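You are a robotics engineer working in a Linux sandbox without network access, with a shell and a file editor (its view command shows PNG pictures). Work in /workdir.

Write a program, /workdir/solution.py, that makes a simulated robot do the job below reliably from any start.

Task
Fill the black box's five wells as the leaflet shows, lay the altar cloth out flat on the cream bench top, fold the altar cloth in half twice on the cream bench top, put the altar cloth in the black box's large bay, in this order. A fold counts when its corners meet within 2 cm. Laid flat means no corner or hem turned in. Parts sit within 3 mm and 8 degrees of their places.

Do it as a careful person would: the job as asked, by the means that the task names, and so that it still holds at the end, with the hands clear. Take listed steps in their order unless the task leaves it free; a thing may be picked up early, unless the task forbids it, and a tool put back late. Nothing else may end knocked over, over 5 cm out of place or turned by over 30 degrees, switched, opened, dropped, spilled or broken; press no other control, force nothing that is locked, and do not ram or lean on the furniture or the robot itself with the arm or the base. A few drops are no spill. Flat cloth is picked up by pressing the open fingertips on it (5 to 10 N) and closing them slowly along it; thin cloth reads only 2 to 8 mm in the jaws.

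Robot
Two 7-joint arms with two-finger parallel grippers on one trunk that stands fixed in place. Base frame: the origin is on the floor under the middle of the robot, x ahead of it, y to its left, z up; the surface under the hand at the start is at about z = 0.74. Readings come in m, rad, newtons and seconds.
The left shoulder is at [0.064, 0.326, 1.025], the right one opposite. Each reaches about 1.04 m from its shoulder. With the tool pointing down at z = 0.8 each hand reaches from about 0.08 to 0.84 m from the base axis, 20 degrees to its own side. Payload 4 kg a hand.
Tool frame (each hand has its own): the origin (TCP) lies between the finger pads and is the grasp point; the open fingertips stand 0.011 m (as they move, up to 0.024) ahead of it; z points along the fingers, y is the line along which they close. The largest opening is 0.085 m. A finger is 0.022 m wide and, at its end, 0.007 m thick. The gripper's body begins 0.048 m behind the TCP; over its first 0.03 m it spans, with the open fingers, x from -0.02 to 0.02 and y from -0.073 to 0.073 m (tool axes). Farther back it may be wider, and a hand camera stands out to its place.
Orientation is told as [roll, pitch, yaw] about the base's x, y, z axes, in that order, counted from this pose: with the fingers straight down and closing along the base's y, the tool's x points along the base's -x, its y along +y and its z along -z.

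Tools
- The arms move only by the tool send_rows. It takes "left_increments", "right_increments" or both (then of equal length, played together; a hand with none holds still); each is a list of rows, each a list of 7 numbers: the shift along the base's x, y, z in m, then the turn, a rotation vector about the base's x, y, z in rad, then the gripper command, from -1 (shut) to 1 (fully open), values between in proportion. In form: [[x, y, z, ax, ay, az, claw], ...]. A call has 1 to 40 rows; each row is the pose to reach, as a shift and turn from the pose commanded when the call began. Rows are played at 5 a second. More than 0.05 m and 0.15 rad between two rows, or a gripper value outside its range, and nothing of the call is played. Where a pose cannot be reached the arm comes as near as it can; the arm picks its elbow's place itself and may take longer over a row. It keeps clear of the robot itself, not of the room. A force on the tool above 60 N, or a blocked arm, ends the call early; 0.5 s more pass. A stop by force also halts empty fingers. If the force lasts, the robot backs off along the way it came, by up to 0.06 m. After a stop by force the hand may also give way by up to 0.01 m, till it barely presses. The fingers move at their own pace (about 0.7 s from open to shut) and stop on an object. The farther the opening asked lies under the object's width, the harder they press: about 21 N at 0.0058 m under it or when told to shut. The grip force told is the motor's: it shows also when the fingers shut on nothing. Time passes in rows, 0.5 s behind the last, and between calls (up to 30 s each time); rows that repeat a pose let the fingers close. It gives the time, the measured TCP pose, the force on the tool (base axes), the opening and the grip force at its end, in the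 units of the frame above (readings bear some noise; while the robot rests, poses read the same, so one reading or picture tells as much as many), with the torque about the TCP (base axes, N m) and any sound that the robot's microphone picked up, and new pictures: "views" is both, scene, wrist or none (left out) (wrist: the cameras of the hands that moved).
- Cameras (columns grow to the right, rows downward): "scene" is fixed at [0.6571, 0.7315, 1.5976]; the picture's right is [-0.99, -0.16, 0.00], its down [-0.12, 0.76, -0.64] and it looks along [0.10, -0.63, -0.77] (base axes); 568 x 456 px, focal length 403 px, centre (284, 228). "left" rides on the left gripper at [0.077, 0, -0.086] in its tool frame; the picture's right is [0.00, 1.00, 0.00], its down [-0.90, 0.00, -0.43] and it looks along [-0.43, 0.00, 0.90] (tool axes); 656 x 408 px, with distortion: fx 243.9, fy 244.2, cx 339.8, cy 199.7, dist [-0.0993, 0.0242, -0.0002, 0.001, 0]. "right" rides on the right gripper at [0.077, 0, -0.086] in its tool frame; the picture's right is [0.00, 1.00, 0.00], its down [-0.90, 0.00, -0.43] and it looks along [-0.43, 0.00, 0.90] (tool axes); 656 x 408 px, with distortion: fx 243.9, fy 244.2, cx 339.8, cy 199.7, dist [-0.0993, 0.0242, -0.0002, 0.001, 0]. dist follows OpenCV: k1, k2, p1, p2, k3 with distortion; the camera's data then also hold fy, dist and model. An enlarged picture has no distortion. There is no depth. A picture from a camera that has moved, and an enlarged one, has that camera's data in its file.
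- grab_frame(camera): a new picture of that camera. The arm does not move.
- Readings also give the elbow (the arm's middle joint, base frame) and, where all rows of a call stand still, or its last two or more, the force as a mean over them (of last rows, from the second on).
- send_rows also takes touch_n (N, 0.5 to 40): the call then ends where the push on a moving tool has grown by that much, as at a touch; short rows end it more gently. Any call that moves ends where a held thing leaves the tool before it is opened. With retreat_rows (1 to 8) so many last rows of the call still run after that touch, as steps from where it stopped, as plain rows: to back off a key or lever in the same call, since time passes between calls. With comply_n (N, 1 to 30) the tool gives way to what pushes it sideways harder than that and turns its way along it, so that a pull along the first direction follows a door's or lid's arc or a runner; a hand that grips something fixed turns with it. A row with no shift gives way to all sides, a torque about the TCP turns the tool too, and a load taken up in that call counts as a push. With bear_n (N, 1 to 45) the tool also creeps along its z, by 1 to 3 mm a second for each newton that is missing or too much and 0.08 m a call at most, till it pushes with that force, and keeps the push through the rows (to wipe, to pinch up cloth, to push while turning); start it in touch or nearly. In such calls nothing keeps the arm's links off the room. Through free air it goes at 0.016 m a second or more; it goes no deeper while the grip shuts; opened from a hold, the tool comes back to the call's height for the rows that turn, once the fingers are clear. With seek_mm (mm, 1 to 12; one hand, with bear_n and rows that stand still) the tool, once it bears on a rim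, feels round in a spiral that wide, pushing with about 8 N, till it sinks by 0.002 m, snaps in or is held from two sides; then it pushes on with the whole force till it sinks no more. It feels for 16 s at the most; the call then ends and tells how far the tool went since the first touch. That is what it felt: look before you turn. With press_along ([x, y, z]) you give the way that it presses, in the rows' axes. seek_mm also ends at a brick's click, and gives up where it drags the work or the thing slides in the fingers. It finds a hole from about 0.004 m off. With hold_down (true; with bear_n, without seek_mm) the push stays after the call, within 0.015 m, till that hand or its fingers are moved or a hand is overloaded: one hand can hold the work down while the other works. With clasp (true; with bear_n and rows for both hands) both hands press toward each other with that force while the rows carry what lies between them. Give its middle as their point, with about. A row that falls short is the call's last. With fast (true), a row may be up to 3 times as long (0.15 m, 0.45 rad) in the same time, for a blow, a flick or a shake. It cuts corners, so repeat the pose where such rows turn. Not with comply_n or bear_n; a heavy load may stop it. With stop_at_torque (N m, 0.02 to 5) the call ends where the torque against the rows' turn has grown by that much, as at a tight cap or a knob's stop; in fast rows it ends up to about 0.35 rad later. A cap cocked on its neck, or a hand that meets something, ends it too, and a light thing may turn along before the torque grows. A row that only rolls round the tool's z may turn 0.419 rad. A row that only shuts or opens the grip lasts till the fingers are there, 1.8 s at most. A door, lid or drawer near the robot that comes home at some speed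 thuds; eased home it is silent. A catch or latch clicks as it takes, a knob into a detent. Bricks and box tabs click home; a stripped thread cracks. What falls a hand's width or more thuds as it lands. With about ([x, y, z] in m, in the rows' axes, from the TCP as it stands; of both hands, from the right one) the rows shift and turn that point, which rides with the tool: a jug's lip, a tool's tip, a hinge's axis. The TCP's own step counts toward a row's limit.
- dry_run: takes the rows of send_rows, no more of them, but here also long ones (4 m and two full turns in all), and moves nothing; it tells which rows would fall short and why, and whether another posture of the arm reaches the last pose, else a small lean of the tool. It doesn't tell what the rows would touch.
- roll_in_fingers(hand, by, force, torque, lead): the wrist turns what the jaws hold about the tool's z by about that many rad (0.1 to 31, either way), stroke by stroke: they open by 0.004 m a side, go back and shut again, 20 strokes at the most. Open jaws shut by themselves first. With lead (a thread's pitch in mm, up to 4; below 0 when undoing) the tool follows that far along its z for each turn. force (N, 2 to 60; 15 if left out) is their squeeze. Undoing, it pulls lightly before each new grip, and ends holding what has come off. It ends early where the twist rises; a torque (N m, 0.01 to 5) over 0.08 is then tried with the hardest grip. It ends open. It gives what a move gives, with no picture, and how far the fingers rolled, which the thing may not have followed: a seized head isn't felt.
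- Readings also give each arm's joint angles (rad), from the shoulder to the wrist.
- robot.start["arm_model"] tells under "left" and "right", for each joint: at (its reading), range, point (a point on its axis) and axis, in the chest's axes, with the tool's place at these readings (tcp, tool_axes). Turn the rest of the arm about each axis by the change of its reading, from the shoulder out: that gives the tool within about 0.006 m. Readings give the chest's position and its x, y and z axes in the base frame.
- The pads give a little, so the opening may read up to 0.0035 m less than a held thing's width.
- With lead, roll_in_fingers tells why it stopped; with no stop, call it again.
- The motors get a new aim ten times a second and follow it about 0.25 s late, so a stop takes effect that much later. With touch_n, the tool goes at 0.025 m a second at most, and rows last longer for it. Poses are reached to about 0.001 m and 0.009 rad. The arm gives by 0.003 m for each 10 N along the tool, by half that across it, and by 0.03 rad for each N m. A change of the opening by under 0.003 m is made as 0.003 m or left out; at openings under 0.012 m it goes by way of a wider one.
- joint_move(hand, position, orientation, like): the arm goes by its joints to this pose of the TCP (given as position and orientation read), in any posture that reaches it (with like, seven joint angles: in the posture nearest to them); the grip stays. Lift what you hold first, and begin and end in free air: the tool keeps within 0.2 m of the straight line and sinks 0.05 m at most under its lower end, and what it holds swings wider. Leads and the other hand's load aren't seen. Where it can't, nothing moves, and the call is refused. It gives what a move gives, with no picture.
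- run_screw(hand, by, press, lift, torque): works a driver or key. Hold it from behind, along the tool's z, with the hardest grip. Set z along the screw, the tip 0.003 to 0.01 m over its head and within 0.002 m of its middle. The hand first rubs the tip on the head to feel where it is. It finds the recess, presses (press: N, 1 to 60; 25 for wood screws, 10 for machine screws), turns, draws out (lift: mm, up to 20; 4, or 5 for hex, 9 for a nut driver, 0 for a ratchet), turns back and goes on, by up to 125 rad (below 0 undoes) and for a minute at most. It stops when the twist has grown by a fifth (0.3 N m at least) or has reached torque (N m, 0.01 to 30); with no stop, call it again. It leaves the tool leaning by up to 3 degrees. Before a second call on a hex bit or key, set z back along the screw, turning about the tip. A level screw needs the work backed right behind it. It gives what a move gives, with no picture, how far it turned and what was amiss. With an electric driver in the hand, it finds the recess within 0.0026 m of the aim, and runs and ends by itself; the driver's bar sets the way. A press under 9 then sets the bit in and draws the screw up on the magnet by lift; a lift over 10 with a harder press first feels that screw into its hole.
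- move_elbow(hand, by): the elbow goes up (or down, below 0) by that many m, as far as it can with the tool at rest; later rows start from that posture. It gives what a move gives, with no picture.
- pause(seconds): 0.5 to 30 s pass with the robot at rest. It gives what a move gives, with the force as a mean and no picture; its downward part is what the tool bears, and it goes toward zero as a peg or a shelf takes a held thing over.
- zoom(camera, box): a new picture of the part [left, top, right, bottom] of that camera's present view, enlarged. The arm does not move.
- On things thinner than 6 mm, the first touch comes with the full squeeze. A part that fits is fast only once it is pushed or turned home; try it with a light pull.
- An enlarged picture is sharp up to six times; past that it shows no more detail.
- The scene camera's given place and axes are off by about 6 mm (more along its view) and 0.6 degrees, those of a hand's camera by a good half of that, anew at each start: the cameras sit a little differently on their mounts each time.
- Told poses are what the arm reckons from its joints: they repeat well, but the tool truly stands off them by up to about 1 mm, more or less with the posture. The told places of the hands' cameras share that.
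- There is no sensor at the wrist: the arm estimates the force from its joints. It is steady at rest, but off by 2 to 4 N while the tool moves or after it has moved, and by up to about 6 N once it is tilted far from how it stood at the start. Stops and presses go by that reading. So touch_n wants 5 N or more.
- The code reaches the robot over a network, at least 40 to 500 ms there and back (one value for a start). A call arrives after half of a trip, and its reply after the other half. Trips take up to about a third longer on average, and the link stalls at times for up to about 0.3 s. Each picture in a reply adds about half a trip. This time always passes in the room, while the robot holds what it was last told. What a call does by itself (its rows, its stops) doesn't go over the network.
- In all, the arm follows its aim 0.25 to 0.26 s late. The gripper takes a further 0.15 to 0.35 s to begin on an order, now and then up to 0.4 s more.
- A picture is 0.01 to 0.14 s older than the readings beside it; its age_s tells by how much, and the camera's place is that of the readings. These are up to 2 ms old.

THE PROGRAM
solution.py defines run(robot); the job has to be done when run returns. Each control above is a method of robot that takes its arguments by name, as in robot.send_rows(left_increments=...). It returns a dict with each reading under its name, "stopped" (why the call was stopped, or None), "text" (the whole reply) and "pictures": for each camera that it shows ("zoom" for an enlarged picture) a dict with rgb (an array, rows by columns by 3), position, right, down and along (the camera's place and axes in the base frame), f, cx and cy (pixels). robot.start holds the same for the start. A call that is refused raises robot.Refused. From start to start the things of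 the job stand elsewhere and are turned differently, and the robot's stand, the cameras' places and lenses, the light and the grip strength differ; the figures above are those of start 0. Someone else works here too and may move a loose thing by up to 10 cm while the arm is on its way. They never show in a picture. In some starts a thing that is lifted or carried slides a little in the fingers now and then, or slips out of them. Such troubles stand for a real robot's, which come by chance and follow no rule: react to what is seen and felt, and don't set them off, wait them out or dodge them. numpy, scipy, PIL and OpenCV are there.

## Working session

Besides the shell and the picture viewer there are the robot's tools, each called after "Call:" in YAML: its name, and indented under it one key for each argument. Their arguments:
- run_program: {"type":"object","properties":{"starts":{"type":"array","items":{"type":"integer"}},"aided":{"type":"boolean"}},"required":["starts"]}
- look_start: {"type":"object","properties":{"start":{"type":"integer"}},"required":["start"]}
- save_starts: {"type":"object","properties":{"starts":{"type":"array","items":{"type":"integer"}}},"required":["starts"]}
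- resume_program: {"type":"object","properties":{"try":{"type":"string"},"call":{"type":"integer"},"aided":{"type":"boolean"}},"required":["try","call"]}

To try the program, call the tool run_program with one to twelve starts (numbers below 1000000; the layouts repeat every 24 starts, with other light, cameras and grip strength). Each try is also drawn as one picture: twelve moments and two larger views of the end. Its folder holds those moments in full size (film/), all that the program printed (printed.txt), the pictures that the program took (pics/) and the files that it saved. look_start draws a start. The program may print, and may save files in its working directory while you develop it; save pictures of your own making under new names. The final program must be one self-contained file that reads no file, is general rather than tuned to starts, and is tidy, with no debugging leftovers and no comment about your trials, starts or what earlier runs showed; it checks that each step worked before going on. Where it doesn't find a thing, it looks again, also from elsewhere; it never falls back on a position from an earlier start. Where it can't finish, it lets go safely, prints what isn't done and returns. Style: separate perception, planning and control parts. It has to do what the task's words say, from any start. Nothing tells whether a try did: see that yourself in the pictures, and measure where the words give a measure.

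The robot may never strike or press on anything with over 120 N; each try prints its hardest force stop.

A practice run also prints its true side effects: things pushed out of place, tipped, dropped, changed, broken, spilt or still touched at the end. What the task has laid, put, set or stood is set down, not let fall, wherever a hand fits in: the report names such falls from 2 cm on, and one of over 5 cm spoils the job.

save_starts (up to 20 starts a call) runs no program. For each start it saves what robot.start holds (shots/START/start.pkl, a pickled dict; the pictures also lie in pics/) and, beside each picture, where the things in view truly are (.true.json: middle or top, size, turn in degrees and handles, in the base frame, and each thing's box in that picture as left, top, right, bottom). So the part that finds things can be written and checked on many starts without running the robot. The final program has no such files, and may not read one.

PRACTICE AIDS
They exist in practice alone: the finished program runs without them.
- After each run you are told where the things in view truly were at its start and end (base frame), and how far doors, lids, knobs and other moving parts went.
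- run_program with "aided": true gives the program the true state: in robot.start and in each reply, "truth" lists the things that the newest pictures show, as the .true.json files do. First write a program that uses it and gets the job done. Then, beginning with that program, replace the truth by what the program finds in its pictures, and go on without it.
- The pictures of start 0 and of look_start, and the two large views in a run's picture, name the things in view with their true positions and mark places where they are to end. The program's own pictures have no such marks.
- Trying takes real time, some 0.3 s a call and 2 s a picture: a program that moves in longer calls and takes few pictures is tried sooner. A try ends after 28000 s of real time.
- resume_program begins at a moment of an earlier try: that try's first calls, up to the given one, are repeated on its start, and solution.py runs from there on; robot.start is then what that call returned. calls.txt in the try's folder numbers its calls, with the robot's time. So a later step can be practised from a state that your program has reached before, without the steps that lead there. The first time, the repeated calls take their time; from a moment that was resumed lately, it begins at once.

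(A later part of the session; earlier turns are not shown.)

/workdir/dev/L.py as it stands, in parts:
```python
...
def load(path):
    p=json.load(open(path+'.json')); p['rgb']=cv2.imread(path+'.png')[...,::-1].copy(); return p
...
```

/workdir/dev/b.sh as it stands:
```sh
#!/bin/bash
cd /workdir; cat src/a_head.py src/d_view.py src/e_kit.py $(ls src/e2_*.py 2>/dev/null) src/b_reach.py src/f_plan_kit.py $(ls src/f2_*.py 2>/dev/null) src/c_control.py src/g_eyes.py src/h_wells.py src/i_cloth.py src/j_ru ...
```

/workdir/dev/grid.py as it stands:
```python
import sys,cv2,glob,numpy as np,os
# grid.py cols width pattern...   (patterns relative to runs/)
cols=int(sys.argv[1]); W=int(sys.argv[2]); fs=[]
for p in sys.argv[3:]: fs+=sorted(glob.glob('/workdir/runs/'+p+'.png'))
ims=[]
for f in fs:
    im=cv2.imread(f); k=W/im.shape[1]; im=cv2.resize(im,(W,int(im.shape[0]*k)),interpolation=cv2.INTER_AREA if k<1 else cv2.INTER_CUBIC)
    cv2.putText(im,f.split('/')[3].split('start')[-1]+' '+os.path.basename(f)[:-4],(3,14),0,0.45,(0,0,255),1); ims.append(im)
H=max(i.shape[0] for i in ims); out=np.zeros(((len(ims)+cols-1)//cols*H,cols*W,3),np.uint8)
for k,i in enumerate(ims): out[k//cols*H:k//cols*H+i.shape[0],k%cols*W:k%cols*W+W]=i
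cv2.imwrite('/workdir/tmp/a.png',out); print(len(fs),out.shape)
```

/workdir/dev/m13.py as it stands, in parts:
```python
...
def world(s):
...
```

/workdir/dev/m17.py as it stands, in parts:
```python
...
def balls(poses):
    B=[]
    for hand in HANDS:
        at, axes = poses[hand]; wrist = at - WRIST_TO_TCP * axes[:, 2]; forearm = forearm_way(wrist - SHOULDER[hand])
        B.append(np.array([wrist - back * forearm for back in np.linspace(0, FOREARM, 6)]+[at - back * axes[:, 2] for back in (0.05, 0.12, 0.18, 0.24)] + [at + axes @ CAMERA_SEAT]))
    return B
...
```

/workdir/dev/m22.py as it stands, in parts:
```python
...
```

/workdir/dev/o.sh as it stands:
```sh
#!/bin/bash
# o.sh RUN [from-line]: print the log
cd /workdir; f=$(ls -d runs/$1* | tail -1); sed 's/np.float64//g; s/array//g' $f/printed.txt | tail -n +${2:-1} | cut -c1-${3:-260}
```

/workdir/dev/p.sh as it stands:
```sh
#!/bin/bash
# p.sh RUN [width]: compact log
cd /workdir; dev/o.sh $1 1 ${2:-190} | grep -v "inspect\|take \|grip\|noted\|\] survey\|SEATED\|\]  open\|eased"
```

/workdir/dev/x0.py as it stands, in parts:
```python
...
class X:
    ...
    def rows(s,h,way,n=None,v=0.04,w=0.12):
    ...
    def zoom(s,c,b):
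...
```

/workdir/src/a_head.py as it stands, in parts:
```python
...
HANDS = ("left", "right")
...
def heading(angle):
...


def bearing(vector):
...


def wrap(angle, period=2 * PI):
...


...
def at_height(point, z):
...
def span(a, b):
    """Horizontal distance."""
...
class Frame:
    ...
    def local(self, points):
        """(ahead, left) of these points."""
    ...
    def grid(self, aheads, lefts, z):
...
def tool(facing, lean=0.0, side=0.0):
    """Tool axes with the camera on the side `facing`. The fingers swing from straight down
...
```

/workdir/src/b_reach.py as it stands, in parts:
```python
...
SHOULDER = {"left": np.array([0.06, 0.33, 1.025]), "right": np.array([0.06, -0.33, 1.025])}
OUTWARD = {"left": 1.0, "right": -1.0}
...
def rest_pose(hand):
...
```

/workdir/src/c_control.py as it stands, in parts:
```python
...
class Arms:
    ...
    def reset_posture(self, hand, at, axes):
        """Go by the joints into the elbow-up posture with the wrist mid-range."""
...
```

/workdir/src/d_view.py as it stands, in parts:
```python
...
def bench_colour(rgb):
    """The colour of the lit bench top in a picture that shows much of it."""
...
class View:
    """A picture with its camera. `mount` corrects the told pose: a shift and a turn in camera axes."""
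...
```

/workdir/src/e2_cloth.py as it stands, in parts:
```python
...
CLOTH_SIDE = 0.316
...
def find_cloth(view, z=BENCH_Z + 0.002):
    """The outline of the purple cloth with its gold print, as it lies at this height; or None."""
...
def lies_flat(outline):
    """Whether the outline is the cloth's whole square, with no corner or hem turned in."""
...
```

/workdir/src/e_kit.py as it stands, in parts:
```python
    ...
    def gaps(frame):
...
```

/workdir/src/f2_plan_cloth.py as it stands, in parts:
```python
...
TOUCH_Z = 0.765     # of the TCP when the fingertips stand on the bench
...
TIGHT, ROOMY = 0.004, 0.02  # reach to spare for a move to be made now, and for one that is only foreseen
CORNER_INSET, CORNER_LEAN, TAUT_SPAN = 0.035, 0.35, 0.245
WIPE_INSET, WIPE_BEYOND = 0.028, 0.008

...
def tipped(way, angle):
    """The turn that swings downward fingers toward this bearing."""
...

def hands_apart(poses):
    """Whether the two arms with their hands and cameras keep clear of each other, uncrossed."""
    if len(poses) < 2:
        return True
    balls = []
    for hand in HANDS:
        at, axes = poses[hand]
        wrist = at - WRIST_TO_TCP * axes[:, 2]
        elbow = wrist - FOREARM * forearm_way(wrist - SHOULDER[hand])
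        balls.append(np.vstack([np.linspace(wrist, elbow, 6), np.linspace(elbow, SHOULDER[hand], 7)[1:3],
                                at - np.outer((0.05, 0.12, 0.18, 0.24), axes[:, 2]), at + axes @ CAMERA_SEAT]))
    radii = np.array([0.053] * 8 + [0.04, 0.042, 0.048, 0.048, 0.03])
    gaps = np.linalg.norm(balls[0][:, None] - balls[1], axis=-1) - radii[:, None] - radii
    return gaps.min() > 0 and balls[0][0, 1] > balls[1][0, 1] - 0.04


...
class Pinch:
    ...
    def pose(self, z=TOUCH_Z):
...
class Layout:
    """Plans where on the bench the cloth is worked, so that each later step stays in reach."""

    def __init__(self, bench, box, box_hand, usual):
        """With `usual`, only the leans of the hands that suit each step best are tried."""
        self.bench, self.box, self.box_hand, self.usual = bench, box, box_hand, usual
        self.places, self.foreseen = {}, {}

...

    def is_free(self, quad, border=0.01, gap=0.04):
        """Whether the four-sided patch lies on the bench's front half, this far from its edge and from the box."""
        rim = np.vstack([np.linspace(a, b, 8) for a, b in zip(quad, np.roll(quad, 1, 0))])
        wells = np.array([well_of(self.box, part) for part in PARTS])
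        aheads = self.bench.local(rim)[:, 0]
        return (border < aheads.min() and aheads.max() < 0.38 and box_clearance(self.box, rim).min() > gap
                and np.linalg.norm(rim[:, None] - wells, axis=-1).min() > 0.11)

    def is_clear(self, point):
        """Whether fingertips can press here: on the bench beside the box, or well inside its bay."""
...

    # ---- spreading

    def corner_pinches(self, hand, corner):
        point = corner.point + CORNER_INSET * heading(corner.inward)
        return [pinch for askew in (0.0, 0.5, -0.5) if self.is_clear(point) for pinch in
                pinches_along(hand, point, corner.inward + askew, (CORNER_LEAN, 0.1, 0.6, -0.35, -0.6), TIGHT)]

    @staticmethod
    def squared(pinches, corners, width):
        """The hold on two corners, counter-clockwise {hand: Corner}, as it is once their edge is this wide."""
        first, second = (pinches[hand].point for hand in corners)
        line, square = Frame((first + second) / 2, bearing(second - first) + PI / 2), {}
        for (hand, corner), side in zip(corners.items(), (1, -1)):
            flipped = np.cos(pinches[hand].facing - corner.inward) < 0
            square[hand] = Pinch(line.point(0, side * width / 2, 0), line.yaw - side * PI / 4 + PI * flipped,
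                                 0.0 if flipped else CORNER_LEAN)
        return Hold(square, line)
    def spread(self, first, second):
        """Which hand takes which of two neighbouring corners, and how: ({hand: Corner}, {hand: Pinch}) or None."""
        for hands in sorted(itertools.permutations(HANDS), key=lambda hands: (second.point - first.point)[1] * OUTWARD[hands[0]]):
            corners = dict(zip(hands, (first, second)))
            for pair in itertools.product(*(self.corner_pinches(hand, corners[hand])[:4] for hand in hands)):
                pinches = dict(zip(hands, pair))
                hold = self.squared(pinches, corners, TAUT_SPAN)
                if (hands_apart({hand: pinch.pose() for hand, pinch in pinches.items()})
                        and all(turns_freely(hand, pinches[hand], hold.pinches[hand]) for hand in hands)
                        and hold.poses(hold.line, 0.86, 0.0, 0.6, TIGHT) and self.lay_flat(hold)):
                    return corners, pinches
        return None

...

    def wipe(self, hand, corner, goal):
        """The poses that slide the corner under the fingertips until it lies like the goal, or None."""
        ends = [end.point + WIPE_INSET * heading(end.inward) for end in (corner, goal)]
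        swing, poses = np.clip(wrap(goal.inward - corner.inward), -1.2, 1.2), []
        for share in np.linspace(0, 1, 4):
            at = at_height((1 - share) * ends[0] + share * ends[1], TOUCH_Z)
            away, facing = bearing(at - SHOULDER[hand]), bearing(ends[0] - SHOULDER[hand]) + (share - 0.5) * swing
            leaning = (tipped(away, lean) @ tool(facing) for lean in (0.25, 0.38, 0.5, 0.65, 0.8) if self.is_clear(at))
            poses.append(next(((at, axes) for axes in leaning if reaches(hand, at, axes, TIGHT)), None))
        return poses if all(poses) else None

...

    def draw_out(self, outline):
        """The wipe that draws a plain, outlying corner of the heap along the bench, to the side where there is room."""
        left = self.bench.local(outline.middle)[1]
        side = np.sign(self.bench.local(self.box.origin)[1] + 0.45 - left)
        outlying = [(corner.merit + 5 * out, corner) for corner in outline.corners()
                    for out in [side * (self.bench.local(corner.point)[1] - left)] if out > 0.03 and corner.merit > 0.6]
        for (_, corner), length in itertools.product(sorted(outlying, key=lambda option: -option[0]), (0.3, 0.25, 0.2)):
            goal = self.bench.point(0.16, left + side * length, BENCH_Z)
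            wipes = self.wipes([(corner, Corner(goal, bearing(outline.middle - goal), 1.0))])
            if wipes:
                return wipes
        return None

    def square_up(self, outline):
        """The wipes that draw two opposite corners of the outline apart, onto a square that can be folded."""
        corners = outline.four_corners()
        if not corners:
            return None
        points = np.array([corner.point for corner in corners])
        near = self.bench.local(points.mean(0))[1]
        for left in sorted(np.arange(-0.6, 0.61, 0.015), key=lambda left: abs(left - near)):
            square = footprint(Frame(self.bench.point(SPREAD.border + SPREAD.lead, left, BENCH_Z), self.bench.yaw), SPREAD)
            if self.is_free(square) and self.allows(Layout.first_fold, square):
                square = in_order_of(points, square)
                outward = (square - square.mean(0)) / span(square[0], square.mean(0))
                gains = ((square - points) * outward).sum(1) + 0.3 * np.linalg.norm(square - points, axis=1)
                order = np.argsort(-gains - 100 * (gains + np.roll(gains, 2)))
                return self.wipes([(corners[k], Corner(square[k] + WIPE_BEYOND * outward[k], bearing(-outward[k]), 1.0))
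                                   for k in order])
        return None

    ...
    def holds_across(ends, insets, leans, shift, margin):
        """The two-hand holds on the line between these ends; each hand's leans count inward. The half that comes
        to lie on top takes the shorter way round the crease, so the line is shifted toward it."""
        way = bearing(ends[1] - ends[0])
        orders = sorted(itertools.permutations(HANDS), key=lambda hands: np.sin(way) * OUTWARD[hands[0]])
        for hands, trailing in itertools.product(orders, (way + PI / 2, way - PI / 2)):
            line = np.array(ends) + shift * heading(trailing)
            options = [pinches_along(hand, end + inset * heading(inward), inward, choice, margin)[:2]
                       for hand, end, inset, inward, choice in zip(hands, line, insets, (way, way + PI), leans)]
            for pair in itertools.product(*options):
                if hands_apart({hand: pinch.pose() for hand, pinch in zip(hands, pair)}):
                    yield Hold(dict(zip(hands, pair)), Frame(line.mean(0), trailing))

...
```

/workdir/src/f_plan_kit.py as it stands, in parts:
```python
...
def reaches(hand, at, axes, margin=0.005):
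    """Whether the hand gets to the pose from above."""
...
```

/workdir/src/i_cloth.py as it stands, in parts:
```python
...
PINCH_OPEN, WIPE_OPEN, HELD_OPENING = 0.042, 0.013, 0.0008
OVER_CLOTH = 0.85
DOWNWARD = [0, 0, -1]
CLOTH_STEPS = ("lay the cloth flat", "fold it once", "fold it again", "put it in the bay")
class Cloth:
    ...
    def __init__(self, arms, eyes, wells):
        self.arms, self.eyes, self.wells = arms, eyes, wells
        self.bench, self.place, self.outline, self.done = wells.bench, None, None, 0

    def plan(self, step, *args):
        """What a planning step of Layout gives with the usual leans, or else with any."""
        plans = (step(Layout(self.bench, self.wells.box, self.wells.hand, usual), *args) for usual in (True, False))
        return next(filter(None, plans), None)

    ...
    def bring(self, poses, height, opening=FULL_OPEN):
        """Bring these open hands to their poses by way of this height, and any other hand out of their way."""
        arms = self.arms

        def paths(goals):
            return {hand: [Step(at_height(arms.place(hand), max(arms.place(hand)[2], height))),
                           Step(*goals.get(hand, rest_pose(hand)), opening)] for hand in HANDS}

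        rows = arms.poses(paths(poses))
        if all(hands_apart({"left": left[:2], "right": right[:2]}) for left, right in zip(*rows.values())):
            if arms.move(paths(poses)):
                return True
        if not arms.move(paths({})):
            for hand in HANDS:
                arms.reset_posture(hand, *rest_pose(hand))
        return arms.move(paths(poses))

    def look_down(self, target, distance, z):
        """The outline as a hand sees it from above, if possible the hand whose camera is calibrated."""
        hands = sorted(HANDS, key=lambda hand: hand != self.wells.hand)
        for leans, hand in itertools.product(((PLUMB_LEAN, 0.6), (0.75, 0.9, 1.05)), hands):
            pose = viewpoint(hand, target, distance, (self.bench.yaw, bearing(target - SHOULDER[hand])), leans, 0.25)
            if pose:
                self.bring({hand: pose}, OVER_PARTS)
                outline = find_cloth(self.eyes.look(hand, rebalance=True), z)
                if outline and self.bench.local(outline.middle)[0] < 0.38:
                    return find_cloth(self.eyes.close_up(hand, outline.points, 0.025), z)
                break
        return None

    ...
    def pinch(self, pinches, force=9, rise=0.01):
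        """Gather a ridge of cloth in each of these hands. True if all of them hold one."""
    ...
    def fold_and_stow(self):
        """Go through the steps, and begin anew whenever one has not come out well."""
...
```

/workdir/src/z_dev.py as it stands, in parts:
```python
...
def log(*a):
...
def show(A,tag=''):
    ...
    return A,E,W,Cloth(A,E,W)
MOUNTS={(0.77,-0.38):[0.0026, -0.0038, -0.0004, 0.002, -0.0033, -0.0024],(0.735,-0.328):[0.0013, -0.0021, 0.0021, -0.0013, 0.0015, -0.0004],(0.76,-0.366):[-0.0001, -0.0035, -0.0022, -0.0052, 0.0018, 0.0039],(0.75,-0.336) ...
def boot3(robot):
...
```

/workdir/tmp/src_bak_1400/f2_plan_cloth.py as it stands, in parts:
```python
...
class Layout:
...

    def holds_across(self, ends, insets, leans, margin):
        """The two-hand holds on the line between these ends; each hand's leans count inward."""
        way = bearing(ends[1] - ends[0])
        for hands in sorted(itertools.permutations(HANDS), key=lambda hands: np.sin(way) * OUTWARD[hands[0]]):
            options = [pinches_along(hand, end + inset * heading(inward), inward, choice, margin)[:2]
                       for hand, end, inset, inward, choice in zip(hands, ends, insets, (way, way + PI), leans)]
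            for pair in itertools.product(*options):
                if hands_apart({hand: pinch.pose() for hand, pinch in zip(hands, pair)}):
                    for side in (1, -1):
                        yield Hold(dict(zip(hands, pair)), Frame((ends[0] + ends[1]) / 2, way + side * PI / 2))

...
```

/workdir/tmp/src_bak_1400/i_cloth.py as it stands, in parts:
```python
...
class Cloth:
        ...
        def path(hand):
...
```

```bash
cd /workdir; find runs/079_start3 -name dry.pkl; python3 - <<'E'
import pickle,glob,re,numpy as np,collections
D=pickle.load(open(glob.glob('/workdir/runs/079_start3/**/dry.pkl',recursive=True)[0],'rb'))
print(collections.Counter(re.sub(r'[\d.]+','#',t)[:200] for p,t,g in D).most_common(8))
for p,t,g in D:
    if 'every row' not in t: print('%.3f %.3f'%(min(g),g[-1]),len(g),t[:170])
print(np.sort([min(g) for p,t,g in D if 'every row' in t]).round(3)[:60])
E
```

```text
runs/079_start3/dry.pkl
[('every row is in reach', 160), ('left hand would fall short: row # (row #: the arm would meet the other arm; short by # m and # rad; another posture of the arm reaches the last pose)', 3), ('left hand would fall short: row #, # (row #: the arm would meet the other arm; short by # m and # rad; another posture of the arm reaches the last pose)\nright hand would fall short: row #, # (row #: t', 2), ('left hand would fall short: row # (row #: the arm would meet the other arm; short by # m and # rad; another posture of the arm reaches the last pose)\nright hand would fall short: row # (row #: the arm', 2), ('left hand would fall short: row #, # (row #: the arm would meet the other arm; short by # m and # rad; another posture of the arm reaches the last pose)\nright hand would fall short: row #, #, #, # (ro', 1), ('left hand would fall short: row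 #, #, #, # (row #: the arm would meet the other arm; short by # m and # rad; another posture of the arm reaches the last pose)\nright hand would fall short: row #, # (ro', 1), ('left hand would fall short: row #, # (row #: the arm would meet the other arm; short by # m and # rad; another posture of the arm reaches the last pose)\nright hand would fall short: row # (row #: the ', 1)]
0.011 0.011 15 left hand would fall short: row 13 (row 13: the arm would meet the other arm; short by 0.013 m and 0.017 rad; another posture of the arm reaches the last pose)
-0.050 -0.015 17 left hand would fall short: row 13, 14 (row 13: the arm would meet the other arm; short by 0.027 m and 0.052 rad; another posture of the arm reaches the last pose)
right 
-0.043 -0.017 20 left hand would fall short: row 15, 16 (row 15: the arm would meet the other arm; short by 0.004 m and 0.0 rad; another posture of the arm reaches the last pose)
right ha
-0.014 -0.003 21 left hand would fall short: row 16, 17, 18, 19 (row 16: the arm would meet the other arm; short by 0.004 m and 0.0 rad; another posture of the arm reaches the last pose)

-0.056 -0.002 20 left hand would fall short: row 14 (row 14: the arm would meet the other arm; short by 0.01 m and 0.017 rad; another posture of the arm reaches the last pose)
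right hand 
-0.008 -0.008 19 left hand would fall short: row 18 (row 18: the arm would meet the other arm; short by 0.014 m and 0.0 rad; another posture of the arm reaches the last pose)
-0.064 0.017 19 left hand would fall short: row 14 (row 14: the arm would meet the other arm; short by 0.024 m and 0.035 rad; another posture of the arm reaches the last pose)
-0.012 -0.006 21 left hand would fall short: row 17 (row 17: the arm would meet the other arm; short by 0.024 m and 0.035 rad; another posture of the arm reaches the last pose)
right hand
-0.031 0.017 15 left hand would fall short: row 12, 13 (row 12: the arm would meet the other arm; short by 0.022 m and 0.035 rad; another posture of the arm reaches the last pose)
right 
-0.074 -0.016 19 left hand would fall short: row 12, 13 (row 12: the arm would meet the other arm; short by 0.009 m and 0.0 rad; another posture of the arm reaches the last pose)
right ha
[-0.035 -0.031 -0.028 -0.026 -0.026 -0.024 -0.021 -0.015 -0.015 -0.014
 -0.014 -0.014 -0.01  -0.01  -0.01  -0.009 -0.008 -0.005 -0.005 -0.002
 -0.002  0.001  0.003  0.004  0.006  0.007  0.008  0.009  0.01   0.01
  0.01   0.011  0.011  0.013  0.013  0.013  0.014  0.014  0.015  0.015
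  0.02   0.023  0.023  0.025  0.028  0.028  0.029  0.029  0.03   0.032
  0.034  0.037  0.038  0.038  0.042  0.045  0.045  0.047  0.049  0.05 ]
```

```bash
cd /workdir; python3 - <<'E'
p='src/f2_plan_cloth.py'; s=open(p).read()
s=s.replace('''def hands_apart(poses):
    """Whether the two arms with their hands and cameras keep clear of each other, uncrossed."""''','''def hands_apart(poses, berth=0.015):
    """Whether the two arms with their hands and cameras keep this far from each other, uncrossed."""''')
s=s.replace("return gaps.min() > 0 and balls[0]","return gaps.min() > berth and balls[0]")
s=s.replace('''    def __init__(self, bench, box, box_hand, usual):
        """With `usual`, only the leans of the hands that suit each step best are tried."""
        self.bench, self.box, self.box_hand, self.usual = bench, box, box_hand, usual
''','''    def __init__(self, bench, box, box_hand, usual, berth=ARMS_BERTH):
        """With `usual`, only the leans of the hands that suit each step best are tried."""
        self.bench, self.box, self.box_hand, self.usual, self.berth = bench, box, box_hand, usual, berth
''')
s=s.replace('''CORNER_INSET, CORNER_LEAN''','''OVER_CLOTH, ARMS_BERTH = 0.85, 0.04
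CORNER_INSET, CORNER_LEAN''',1)
s=s.replace('''    def is_free(self, quad, border''','''    def side_by_side(self, poses):
        """Whether both hands can come down to these poses together."""
        return all(hands_apart({hand: (at_height(at, z), axes) for hand, (at, axes) in poses.items()}, self.berth)
                   for z in (TOUCH_Z, OVER_CLOTH))

    def is_free(self, quad, border''')
s=s.replace("if (hands_apart({hand: pinch.pose() for hand, pinch in pinches.items()})","if (self.side_by_side({hand: pinch.pose() for hand, pinch in pinches.items()})")
s=s.replace('''    @staticmethod
    def holds_across(ends,''','''    def holds_across(self, ends,''')
s=s.replace("if hands_apart({hand: pinch.pose() for hand, pinch in zip(hands, pair)}):","if self.side_by_side({hand: pinch.pose() for hand, pinch in zip(hands, pair)}):")
old=s[s.index("    def wipe(self, hand, corner, goal):"):s.index("    def draw_out(")]
new='''    def wipe(self, hand, corner, goal, least_lean=0.0):
        """The poses that slide the corner under the fingertips until it lies like the goal, or None."""
        ends = [end.point + WIPE_INSET * heading(end.inward) for end in (corner, goal)]
        swing, poses = np.clip(wrap(goal.inward - corner.inward), -1.2, 1.2), []
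        for share in np.linspace(0, 1, 4):
            at = at_height((1 - share) * ends[0] + share * ends[1], TOUCH_Z)
            away, facing = bearing(at - SHOULDER[hand]), bearing(ends[0] - SHOULDER[hand]) + (share - 0.5) * swing
            leaning = (tipped(away, lean) @ tool(facing) for lean in WIPE_LEANS if lean >= least_lean and self.is_clear(at))
            poses.append(next(((at, axes) for axes in leaning if reaches(hand, at, axes, TIGHT)), None))
        return poses if all(poses) else None

    def wipes(self, moves):
        """Hands for the first of these moves (corner, goal) that one can make, and for a second along with it."""
        alone = [(hand, move) for move in moves for hand in sorted(HANDS, key=lambda hand: span(move[1].point, SHOULDER[hand]))
                 if self.wipe(hand, *move)]
        if not alone:
            return None
        hand, first = alone[0]
        leans = sorted(itertools.product((0.0, 0.5, 0.8), repeat=2), key=sum)
        for second in (move for move in moves if move is not first):
            orders = sorted(itertools.permutations(HANDS), key=lambda hands: (second[1].point - first[1].point)[1] * OUTWARD[hands[0]])
            for least, hands in itertools.product(leans, orders):
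                wipes = {hand: self.wipe(hand, *move, lean) for hand, move, lean in zip(hands, (first, second), least)}
                if all(wipes.values()) and all(self.side_by_side(dict(zip(wipes, poses))) for poses in zip(*wipes.values())):
                    return wipes
        return {hand: self.wipe(hand, *first)}

'''
s=s.replace(old,new).replace("WIPE_INSET, WIPE_BEYOND = 0.028, 0.008","WIPE_INSET, WIPE_BEYOND, WIPE_LEANS = 0.028, 0.008, (0.25, 0.38, 0.5, 0.65, 0.8)")
open(p,'w').write(s)
p='src/i_cloth.py'; s=open(p).read()
s=s.replace("OVER_CLOTH = 0.85\n","")
s=s.replace("self.bench, self.place, self.outline, self.done = wells.bench, None, None, 0","self.bench, self.place, self.outline = wells.bench, None, None\n        self.berth, self.done = ARMS_BERTH, 0")
s=s.replace("self.wells.hand, usual), *args) for usual in (True, False))","self.wells.hand, usual, self.berth), *args) for usual in (True, False))")
old=s[s.index("        rows = arms.poses(paths(poses))"):s.index("    def look_down")]
new='''        rows = arms.poses(paths(poses))
        direct = all(hands_apart({"left": left[:2], "right": right[:2]}) for left, right in zip(*rows.values()))
        if direct and arms.move(paths(poses)):
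            return True
        if not arms.move(paths({})) or direct:
            for hand in HANDS:
                arms.reset_posture(hand, *rest_pose(hand))
        if arms.move(paths(poses)):
            return True
        self.berth += 0.015 * (len(poses) > 1)
        return False

'''
s=s.replace(old,new)
s=s.replace('''        """Bring these open hands to their poses by way of this height, and any other hand out of their way."""''','''        """Bring these open hands to their poses by way of this height, and any other hand out of their way.
        If two do not get there, later plans leave more room between them."""''')
open(p,'w').write(s)
E
cat > dev/m26.py <<'E'
import sys; sys.path.insert(0,'dev'); from m13 import *
g['log']=lambda *a:None
for pat in sys.argv[1:]:
  for f in sorted(glob.glob('runs/'+pat+'_zoom.png')):
    s=int(f.split('start')[1].split('/')[0]); bench,box,c=world(s%24); p=load(f[:-4]); ref=load(sorted(glob.glob(os.path.dirname(f)+'/*_right.png'))[-1][:-4])
    o=find_cloth(View(p,white=bench_colour(ref['rgb'])))
    if not o or o.area<0.028 or lies_flat(o): continue
    t=time.process_time(); share=o.area/CLOTH_SIDE**2
    w=next(filter(None,((Layout.square_up if share>0.52 else Layout.draw_out)(Layout(bench,box,'right',u),o) for u in (True,False))),None)
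    print(f[5:],'%.2f'%share,w and {h[0]:([bench.local(q[k][0]).round(2).tolist() for k in (0,-1)],[round(float(np.arccos(-x[2,2])),2) for a,x in q]) for h,q in w.items()},'%.1fs'%(time.process_time()-t))
E
python3 dev/m26.py '075*/pics/*' '076_start6/pics/1[1-4]*' '076_start14/pics/1[1-3]*' '078*/pics/1[2-9]*' '078*/pics/2*'; for s in "3 8 16" "14 22 6"; do python3 dev/m22.py 1 $s & done; wait;  python3 dev/m22.py 0 16
```

```text
075_start8/pics/111_zoom.png 0.33 {'l': ([[0.17, 0.3], [0.16, 0.12]], [0.25, 0.25, 0.25, 0.25])} 0.0s
075_start8/pics/120_zoom.png 0.68 {'r': ([[0.05, 0.34], [0.04, 0.14]], [0.8, 0.8, 0.8, 0.8]), 'l': ([[0.33, 0.32], [0.33, 0.43]], [0.25, 0.25, 0.25, 0.25])} 0.3s
075_start8/pics/128_zoom.png 0.90 {'l': ([[0.32, 0.35], [0.33, 0.4]], [0.25, 0.25, 0.25, 0.25]), 'r': ([[0.05, 0.13], [0.04, 0.11]], [0.25, 0.25, 0.25, 0.25])} 0.2s
076_start6/pics/111_zoom.png 0.33 {'r': ([[0.18, 0.2], [0.16, 0.01]], [0.38, 0.25, 0.25, 0.25])} 0.0s
076_start6/pics/120_zoom.png 0.70 {'r': ([[0.05, 0.24], [0.04, 0.07]], [0.5, 0.5, 0.5, 0.5]), 'l': ([[0.33, 0.22], [0.33, 0.35]], [0.25, 0.25, 0.25, 0.25])} 0.2s
076_start6/pics/128_zoom.png 0.95 {'r': ([[0.05, 0.06], [0.04, 0.04]], [0.25, 0.25, 0.25, 0.25]), 'l': ([[0.35, 0.29], [0.33, 0.32]], [0.25, 0.25, 0.25, 0.25])} 0.2s
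076_start6/pics/136_zoom.png 0.98 {'r': ([[0.32, 0.04], [0.33, 0.02]], [0.5, 0.5, 0.5, 0.5]), 'l': ([[0.05, 0.31], [0.04, 0.31]], [0.25, 0.25, 0.25, 0.25])} 0.2s
076_start14/pics/114_zoom.png 0.33 {'l': ([[0.17, 0.24], [0.16, 0.06]], [0.25, 0.25, 0.25, 0.25])} 0.0s
076_start14/pics/123_zoom.png 0.67 {'r': ([[0.04, 0.28], [0.04, 0.04]], [0.8, 0.8, 0.8, 0.8]), 'l': ([[0.32, 0.26], [0.33, 0.32]], [0.38, 0.38, 0.38, 0.38])} 0.4s
076_start14/pics/131_zoom.png 0.95 {'l': ([[0.3, 0.3], [0.33, 0.31]], [0.25, 0.38, 0.38, 0.38]), 'r': ([[0.05, 0.03], [0.04, 0.02]], [0.25, 0.25, 0.25, 0.25])} 0.3s
078_start16/pics/120_zoom.png 0.82 {'r': ([[0.3, 0.32], [0.33, 0.37]], [0.25, 0.25, 0.38, 0.38]), 'l': ([[0.04, 0.12], [0.04, 0.08]], [0.8, 0.8, 0.8, 0.8])} 0.5s
078_start16/pics/127_zoom.png 0.82 {'r': ([[0.3, 0.32], [0.33, 0.37]], [0.25, 0.25, 0.38, 0.38]), 'l': ([[0.04, 0.12], [0.04, 0.08]], [0.8, 0.8, 0.8, 0.8])} 0.5s
078_start16/pics/135_zoom.png 0.82 {'r': ([[0.3, 0.32], [0.33, 0.37]], [0.25, 0.25, 0.38, 0.38]), 'l': ([[0.04, 0.12], [0.04, 0.08]], [0.8, 0.8, 0.8, 0.8])} 0.5s
078_start16/pics/142_zoom.png 0.82 {'r': ([[0.3, 0.32], [0.33, 0.37]], [0.25, 0.25, 0.38, 0.38]), 'l': ([[0.04, 0.12], [0.04, 0.08]], [0.8, 0.8, 0.8, 0.8])} 0.4s
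078_start16/pics/149_zoom.png 0.82 {'r': ([[0.3, 0.32], [0.33, 0.37]], [0.25, 0.25, 0.38, 0.38]), 'l': ([[0.04, 0.12], [0.04, 0.08]], [0.8, 0.8, 0.8, 0.8])} 0.4s
078_start16/pics/182_zoom.png 0.77 {'r': ([[0.25, 0.09], [0.33, 0.1]], [0.25, 0.25, 0.25, 0.25]), 'l': ([[0.07, 0.38], [0.04, 0.38]], [0.38, 0.38, 0.38, 0.25])} 0.4s
078_start16/pics/185_zoom.png 0.76 {'r': ([[0.25, 0.09], [0.33, 0.1]], [0.25, 0.25, 0.25, 0.25]), 'l': ([[0.07, 0.38], [0.04, 0.38]], [0.38, 0.38, 0.38, 0.25])} 0.4s
078_start16/pics/193_zoom.png 0.92 {'r': ([[0.3, 0.37], [0.33, 0.38]], [0.38, 0.38, 0.38, 0.38]), 'l': ([[0.05, 0.11], [0.04, 0.1]], [0.8, 0.8, 0.8, 0.8])} 0.5s
078_start16/pics/199_zoom.png 0.92 {'r': ([[0.3, 0.37], [0.33, 0.38]], [0.38, 0.38, 0.38, 0.38]), 'l': ([[0.05, 0.11], [0.04, 0.1]], [0.8, 0.8, 0.8, 0.8])} 0.5s
078_start16/pics/206_zoom.png 0.92 {'r': ([[0.3, 0.37], [0.33, 0.38]], [0.38, 0.38, 0.38, 0.38]), 'l': ([[0.05, 0.11], [0.04, 0.1]], [0.8, 0.8, 0.8, 0.8])} 0.5s
078_start16/pics/213_zoom.png 0.92 {'r': ([[0.3, 0.37], [0.33, 0.38]], [0.38, 0.38, 0.38, 0.38]), 'l': ([[0.05, 0.11], [0.04, 0.1]], [0.8, 0.8, 0.8, 0.8])} 0.5s
3 -0.03:ll 0.03:ll 0.09:ll 0.15:ll
8 0.03:ll 0.09:ll 0.15:ll 0.21:ll 0.27:ll
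16 
14 0.15:ll
22 0.09:ll 0.15:ll
6 0.09:ll 0.15:ll 0.21:ll 0.27:ll
16 0.15:rr 0.21:rr 0.27:rr
```

```bash
cd /workdir; python3 - <<'E'
p='src/f2_plan_cloth.py'; s=open(p).read()
s=s.replace('''                gains = ((square - points) * outward).sum(1) + 0.3 * np.linalg.norm(square - points, axis=1)
                order = np.argsort(-gains - 100 * (gains + np.roll(gains, 2)))
''','''                ways = np.linalg.norm(square - points, axis=1)
                gains = ((square - points) * outward).sum(1) + 0.3 * ways
                order = np.argsort(-ways if np.sort(ways)[-2] > 0.1 else -gains - 100 * (gains + np.roll(gains, 2)))
''')
s=s.replace('''"""The wipes that draw two opposite corners of the outline apart, onto a square that can be folded."""''','''"""The wipes that bring two corners onto a square that can be folded: those that lie far off, or else
        the two opposite ones that most need drawing apart."""''')
open(p,'w').write(s)
E
python3 dev/m26.py '075*/pics/*' '076_start6/pics/1[1-4]*' '076_start14/pics/1[1-3]*' '078*/pics/1[01]*' '078*/pics/120'; grep -n "zoom" runs/078*/calls.txt | head -12 | tr '\n' ';'; sed -n 80,100p runs/078*/calls.txt | cut -c1-80
```

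```text
075_start8/pics/111_zoom.png 0.33 {'l': ([[0.17, 0.3], [0.16, 0.12]], [0.25, 0.25, 0.25, 0.25])} 0.0s
075_start8/pics/120_zoom.png 0.68 {'l': ([[0.05, 0.34], [0.04, 0.14]], [0.25, 0.25, 0.25, 0.25]), 'r': ([[0.16, 0.12], [0.33, 0.14]], [0.25, 0.38, 0.5, 0.65])} 0.2s
075_start8/pics/128_zoom.png 0.90 {'l': ([[0.32, 0.35], [0.33, 0.4]], [0.25, 0.25, 0.25, 0.25]), 'r': ([[0.05, 0.13], [0.04, 0.11]], [0.25, 0.25, 0.25, 0.25])} 0.2s
076_start6/pics/111_zoom.png 0.33 {'r': ([[0.18, 0.2], [0.16, 0.01]], [0.38, 0.25, 0.25, 0.25])} 0.0s
076_start6/pics/120_zoom.png 0.70 {'r': ([[0.16, 0.02], [0.33, 0.07]], [0.25, 0.25, 0.38, 0.5]), 'l': ([[0.05, 0.24], [0.04, 0.07]], [0.25, 0.25, 0.25, 0.25])} 0.1s
076_start6/pics/128_zoom.png 0.95 {'r': ([[0.05, 0.06], [0.04, 0.04]], [0.25, 0.25, 0.25, 0.25]), 'l': ([[0.35, 0.29], [0.33, 0.32]], [0.25, 0.25, 0.25, 0.25])} 0.1s
076_start6/pics/136_zoom.png 0.98 {'r': ([[0.32, 0.04], [0.33, 0.02]], [0.5, 0.5, 0.5, 0.5]), 'l': ([[0.05, 0.31], [0.04, 0.31]], [0.25, 0.25, 0.25, 0.25])} 0.1s
076_start14/pics/114_zoom.png 0.33 {'l': ([[0.17, 0.24], [0.16, 0.06]], [0.25, 0.25, 0.25, 0.25])} 0.0s
076_start14/pics/123_zoom.png 0.67 {'l': ([[0.04, 0.28], [0.04, 0.04]], [0.25, 0.25, 0.25, 0.25]), 'r': ([[0.16, 0.07], [0.33, 0.04]], [0.25, 0.38, 0.5, 0.65])} 0.2s
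076_start14/pics/131_zoom.png 0.95 {'l': ([[0.3, 0.3], [0.33, 0.31]], [0.25, 0.38, 0.38, 0.38]), 'r': ([[0.05, 0.03], [0.04, 0.02]], [0.25, 0.25, 0.25, 0.25])} 0.2s
078_start16/pics/103_zoom.png 0.32 {'r': ([[0.18, 0.25], [0.16, 0.06]], [0.25, 0.25, 0.25, 0.25])} 0.0s
078_start16/pics/111_zoom.png 0.66 {'r': ([[0.16, 0.06], [0.33, 0.11]], [0.25, 0.25, 0.25, 0.25]), 'l': ([[0.06, 0.28], [0.04, 0.11]], [0.38, 0.25, 0.25, 0.38])} 0.3s
078_start16/pics/120_zoom.png 0.82 {'r': ([[0.3, 0.32], [0.33, 0.37]], [0.25, 0.25, 0.38, 0.38]), 'l': ([[0.04, 0.12], [0.04, 0.08]], [0.8, 0.8, 0.8, 0.8])} 0.3s
10:10 33.3 s zoom;23:23 57.9 s zoom;36:36 85.6 s zoom;49:49 108.0 s zoom;62:62 129.2 s zoom;80:80 157.2 s zoom;87:87 171.0 s zoom;94:94 187.7 s zoom;100:100 209.2 s zoom;106:106 228.2 s zoom;112:112 247.0 s zoom;118:118 265.5 s zoom;80 157.2 s zoom
81 159.9 s send_rows
82 161.2 s send_rows
83 162.8 s send_rows
84 166.6 s send_rows
85 170.2 s send_rows
86 170.5 s grab_frame
87 171.0 s zoom
88 175.7 s send_rows
89 176.9 s send_rows
90 178.6 s send_rows
91 181.8 s send_rows
92 186.9 s send_rows
93 187.2 s grab_frame
94 187.7 s zoom
95 195.1 s send_rows
96 199.9 s send_rows
97 204.2 s send_rows
98 208.4 s send_rows
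99 208.7 s grab_frame
100 209.2 s zoom
```

```bash
cd /workdir; sed -i 's/^MOUNTS={/MOUNTS={(0.387,-0.71):[0.0012, 0.0003, 0.0062, 0.0046, -0.0007, 0.0026],(0.712,-0.288):[0.0014, -0.001, 0.0042, -0.0014, 0.0027, 0.0001],(0.767,-0.223):[0.0012, -0.007, -0.0011, 0.0017, -0.0012, -0.0046],/' src/z_dev.py
cat > dev/e58.py <<'E'
DEBUG=False; STOP=9
def run(robot):
    A,E,W,C=boot3(robot); CAP[0]=A.reading['time_s']+230
    try: C.fold_and_stow(); log('DONE')
    except (ZeroDivisionError,Failed) as e: print('stop',e)
    show(A,'end'); log('cpu',_time.process_time(),'real',_time.time()-_T0)
E
dev/b.sh e58
```

```text
(no output)
```

Call:
resume_program:
  try: "078_start16"
  call: 87
  aided: true

```text
start 16: the program ran to its end; ended at 412 s after 92 calls; force stops 0; side effects: ak cloth is still touched; picture: runs/080_start16/film.png
truly, at the start (base frame, m): altar kit box middle [0.387, -0.71, 0.757], turned -116.0 degrees; votive candle middle [0.175, -0.656, 0.769], turned -153.0 degrees; moon oil bottle middle [0.322, -0.527, 0.779], turned -107.0 degrees; rose salt jar middle [0.191, -0.828, 0.771], turned -146.0 degrees; jade point middle [0.23, -0.593, 0.776], turned -116.0 degrees; incense tube middle [0.154, -0.755, 0.772], turned -102.0 degrees; altar cloth middle [0.761, -0.267, 0.761], its own corners [[0.743, -0.145, 0.742], [0.652, -0.262, 0.741], [0.655, -0.333, 0.741], [0.869, -0.331, 0.741]], 33% lying open; cream bench top top [0.672, -0.601, 0.74], turned 135.0 degrees; black box's large bay top [0.399, -0.687, 0.744], turned 154.0 degrees
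truly, at the end (base frame, m): altar kit box middle [0.389, -0.709, 0.757], turned -116.0 degrees; votive candle middle [0.415, -0.839, 0.781], turned -163.0 degrees; moon oil bottle middle [0.378, -0.821, 0.791], turned 113.0 degrees; rose salt jar middle [0.341, -0.802, 0.783], turned -146.0 degrees; jade point middle [0.304, -0.784, 0.788], turned -146.0 degrees; incense tube middle [0.269, -0.767, 0.784], turned -102.0 degrees; altar cloth middle [0.402, -0.685, 0.75], its own corners [[0.314, -0.721, 0.749], [0.341, -0.731, 0.745], [0.33, -0.714, 0.774], [0.318, -0.721, 0.765]], 24% lying open; cream bench top top [0.672, -0.601, 0.74], turned 135.0 degrees; black box's large bay top [0.401, -0.686, 0.744], turned 154.0 degrees; leaflet middle [0.826, -0.676, 0.873], turned -133.0 degrees
) (675 -200 130) (643 -217 133) 38 260 260 249 255 36
[319.6] laid True 0.0023 [0.3, -0.6, 0.0] [-0.01, 1.166, -0.291, 0.796, 0.536, 1.091, 0.429]
[319.6]  open 0.24 top 0.783 (758 -412 1) (786 -384 1) (772 -330 12) (748 -394 42) 40 84 46 57 57 75
[326.7] left open 0.26 top 0.766 (757 -412 1) (786 -384 1) (769 -407 23) (765 -418 7) 40 26 12 36 40 20
[329.6] survey open 0.26 top 0.766 (757 -412 1) (786 -384 1) (769 -407 23) (765 -418 7) 40 26 12 36 40 20
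[329.6] neat? [0.1562, 0.154, 0.1542, 0.1586] 0.0032 gaps [0.0115] [[0.7646, -0.42], [0.8753, -0.3097], [0.7695, -0.1978], [0.6571, -0.3035]]
[334.7] carry stow None [[0.2979, 0.2443], [0.298, 0.4006], [0.1441, 0.4048], [0.1395, 0.2506]]
[352.4] slid right [0.0016, -0.0009, -0.0056] [1.0, -1.9, 5.7]
[353.6] slid open 0.27 top 0.766 (593 -123 -11) (592 -161 0) (587 -129 21) (583 -121 3) 40 33 17 39 41 20
[356.5] survey open 0.27 top 0.766 (593 -123 -11) (592 -161 0) (587 -129 21) (583 -121 3) 40 33 17 39 41 20
[356.5] fit [0.6632, -0.2006, -0.035] [0.0014, 0.0036, 0.0048]
[356.5] carry stow right [[-0.0412, 0.3311], [0.0676, 0.219], [0.181, 0.3233], [0.0768, 0.437]]
[368.0] flap right 0.0048 [1.8, -3.2, 6.2] [1.239, 1.265, 0.738, 1.524, 0.475, 0.71, -0.562]
[368.0]  open 0.26 top 0.773 (593 -121 28) (589 -155 6) (588 -124 33) (584 -122 33) 41 8 10 41 43 4
[374.6] lifted True 0.0044 [-1.014, 0.445, -0.093, 1.545, -0.433, 1.063, 3.037]
[374.6]  open 0.11 top 1.014 (448 -667 268) (457 -685 236) (451 -669 272) (449 -672 274) 38 5 8 40 41 4
[374.6] box seen Frame(origin=array([ 0.40092365, -0.68597511,  0.745     ]), yaw=np.float64(-2.0249881539310075))
[379.4] laid True 0.0044 [2.2, -1.0, 0.8] [-1.543, 0.836, -0.658, 1.819, 0.314, 0.572, 2.719]
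[379.4]  open 0.24 top 0.805 (340 -706 59) (345 -726 27) (343 -708 63) (341 -711 65) 38 5 8 40 41 4
[390.3] left open 0.26 top 0.784 (305 -716 27) (318 -723 6) (319 -718 44) (310 -723 37) 26 22 13 38 32 12
[392.9] survey open 0.26 top 0.784 (305 -716 27) (318 -723 6) (319 -718 44) (310 -723 37) 26 22 13 38 32 12
[392.9] neat? [0.1602, 0.1629, 0.1602, 0.1629] 0.0071 gaps [0.0179] [[0.2972, -0.7286], [0.444, -0.7926], [0.5091, -0.6432], [0.3622, -0.5793]]
[392.9] AGAIN after 3
[396.1] survey open 0.26 top 0.784 (305 -716 27) (318 -723 6) (319 -718 44) (310 -723 37) 26 22 13 38 32 12
[396.1] flat? False 0.26 dep 0.006 
stop division by zero
[411.8] end open 0.24 top 0.774 (314 -721 9) (341 -731 5) (330 -714 34) (318 -721 25) 29 30 16 35 32 17
[411.8] cpu 5.7128 real 927.843
```

```bash
cd /workdir; dev/p.sh 080 | head -n -12
```

```text
[177.1] edge Frame(origin=([ 0.38194156, -0.38194156,  0.        ]), yaw=(-0.7853981633974483)) Frame(origin=([ 0.38122745, -0.38183038,  0.        ]), yaw=(-0.7861883241450353))
[180.7] flat? False 0.64 dep 0.105 (813 -447 m0.9) (764 -143 m1.0) (602 -210 m0.8) (520 -465 m0.8)
[180.7] wipe {'right': ([0.544, -0.451], [0.691, -0.535]), 'left': ([0.625, -0.226], [0.488, -0.331])}
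[192.1] stop stopped in row 11 (left hand): the arm was blocked; the commanded pose is now the measured one []
[192.1] wiped open 0.69 top 0.768 (728 -140 1) (519 -273 1) (610 -526 1) (822 -438 1) 248 404 312 269 345 230
[193.2] stop None ['left hand out of reach, approached as far as the arm can: row 1 (row 1: the arm would meet the other arm; short by 0.029 m and 0.0 rad)']
[194.4] stop None ['left hand out of reach, approached as far as the arm can: row 1 (row 1: the arm would meet the other arm; short by 0.017 m and 0.0 rad)']
[208.2] flat? False 0.67 dep 0.140 (820 -437 m0.9) (727 -143 m1.0) (522 -274 m0.7) (601 -525 m0.7)
[208.2] wipe {'right': ([0.797, -0.421], [0.873, -0.353]), 'left': ([0.549, -0.276], [0.466, -0.352])}
[220.9] wiped open 0.95 top 0.751 (680 -143 1) (443 -347 7) (667 -564 1) (905 -363 7) 313 421 315 312 462 312
[225.9] flat? False 0.93 dep 0.007 (884 -363 m1.0) (670 -147 m1.0) (440 -349 m0.5) (658 -562 m0.7)
[225.9] wipe {'left': ([0.669, -0.175], [0.67, -0.149]), 'right': ([0.658, -0.534], [0.67, -0.556])}
[236.4] wiped open 0.97 top 0.754 (663 -120 1) (454 -357 1) (670 -582 1) (883 -350 1) 316 462 318 312 429 315
[241.5] flat? True 0.94 dep 0.007 (880 -343 m0.9) (662 -120 m1.0) (455 -352 m0.6) (670 -565 m0.7)
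[241.5] fold 1 {'right': ([0.7605, -0.4366], 2.35, (-0.1)), 'left': ([0.5757, -0.2513], -0.79, (0.35))} Frame(origin=([ 0.69593959, -0.31914653,  0.74      ]), yaw=(0.7846080026498613))
[249.7] lies on 295 [0.0036, 0.0058, 0.0066]
[266.9] hang open 0.12 top 0.93 (717 -72 35) (706 -97 34) (926 -315 35) (941 -294 29) 27 321 315 310 307 26
[270.5] laid open 0.46 top 0.767 (682 -114 1) (654 -143 1) (879 -362 1) (902 -330 1) 40 317 308 314 311 39
[280.2] neat? [0.3042, 0.1545, 0.3167, 0.1529] 0.0078 gaps [0.003, 0.0] [[0.576, -0.2274], [0.7946, -0.4388], [0.9082, -0.334], [0.6795, -0.1149]]
[280.2] ledges [[0.003, 0.0273], [0.003, 0.0775]]
[280.2] carry second_fold None [[0.0283, 0.2469], [0.3324, 0.2522], [0.3385, 0.4067], [0.0218, 0.3997]]
[295.2] slid right [0.0013, -0.0008, -0.0078] [2.8, -1.1, 5.9]
[296.6] slid open 0.49 top 0.753 (758 -411 1) (785 -383 1) (582 -161 -18) (548 -181 -1) 39 306 311 301 311 43
[303.1] fit [0.7058, -0.2431, -0.0384] [0.0016, 0.0033, 0.0044]
[303.1] carry second_fold right [[0.2875, 0.3982], [-0.0164, 0.4106], [-0.0314, 0.2567], [0.2851, 0.2453]]
[314.2] flap right 0.0029 [2.4, -2.7, 1.3] [0.908, 1.143, 0.141, 1.496, 1.103, 1.03, -0.958]
[316.6] lifted True 0.0023 [0.124, 0.845, -0.309, 1.127, 0.553, 1.124, 0.215]
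[319.6] laid True 0.0023 [0.3, -0.6, 0.0] [-0.01, 1.166, -0.291, 0.796, 0.536, 1.091, 0.429]
[326.7] left open 0.26 top 0.766 (757 -412 1) (786 -384 1) (769 -407 23) (765 -418 7) 40 26 12 36 40 20
[329.6] neat? [0.1562, 0.154, 0.1542, 0.1586] 0.0032 gaps [0.0115] [[0.7646, -0.42], [0.8753, -0.3097], [0.7695, -0.1978], [0.6571, -0.3035]]
[334.7] carry stow None [[0.2979, 0.2443], [0.298, 0.4006], [0.1441, 0.4048], [0.1395, 0.2506]]
[352.4] slid right [0.0016, -0.0009, -0.0056] [1.0, -1.9, 5.7]
[353.6] slid open 0.27 top 0.766 (593 -123 -11) (592 -161 0) (587 -129 21) (583 -121 3) 40 33 17 39 41 20
[356.5] fit [0.6632, -0.2006, -0.035] [0.0014, 0.0036, 0.0048]
```

```bash
cd /workdir; ls runs/080*/pics | grep zoom.png | tr '\n' ' '; python3 - <<'E'
import glob
fs=sorted(glob.glob('/workdir/runs/080*/pics/*zoom.png'))[-7:-1]
import subprocess; subprocess.run(['python3','dev/grid.py','3','600']+[f[14:-4] for f in fs])
E
```

```text
112_zoom.png 121_zoom.png 134_zoom.png 143_zoom.png 151_zoom.png 165_zoom.png 174_zoom.png 186_zoom.png 197_zoom.png 209_zoom.png 213_zoom.png 6 (752, 1800, 3)
```

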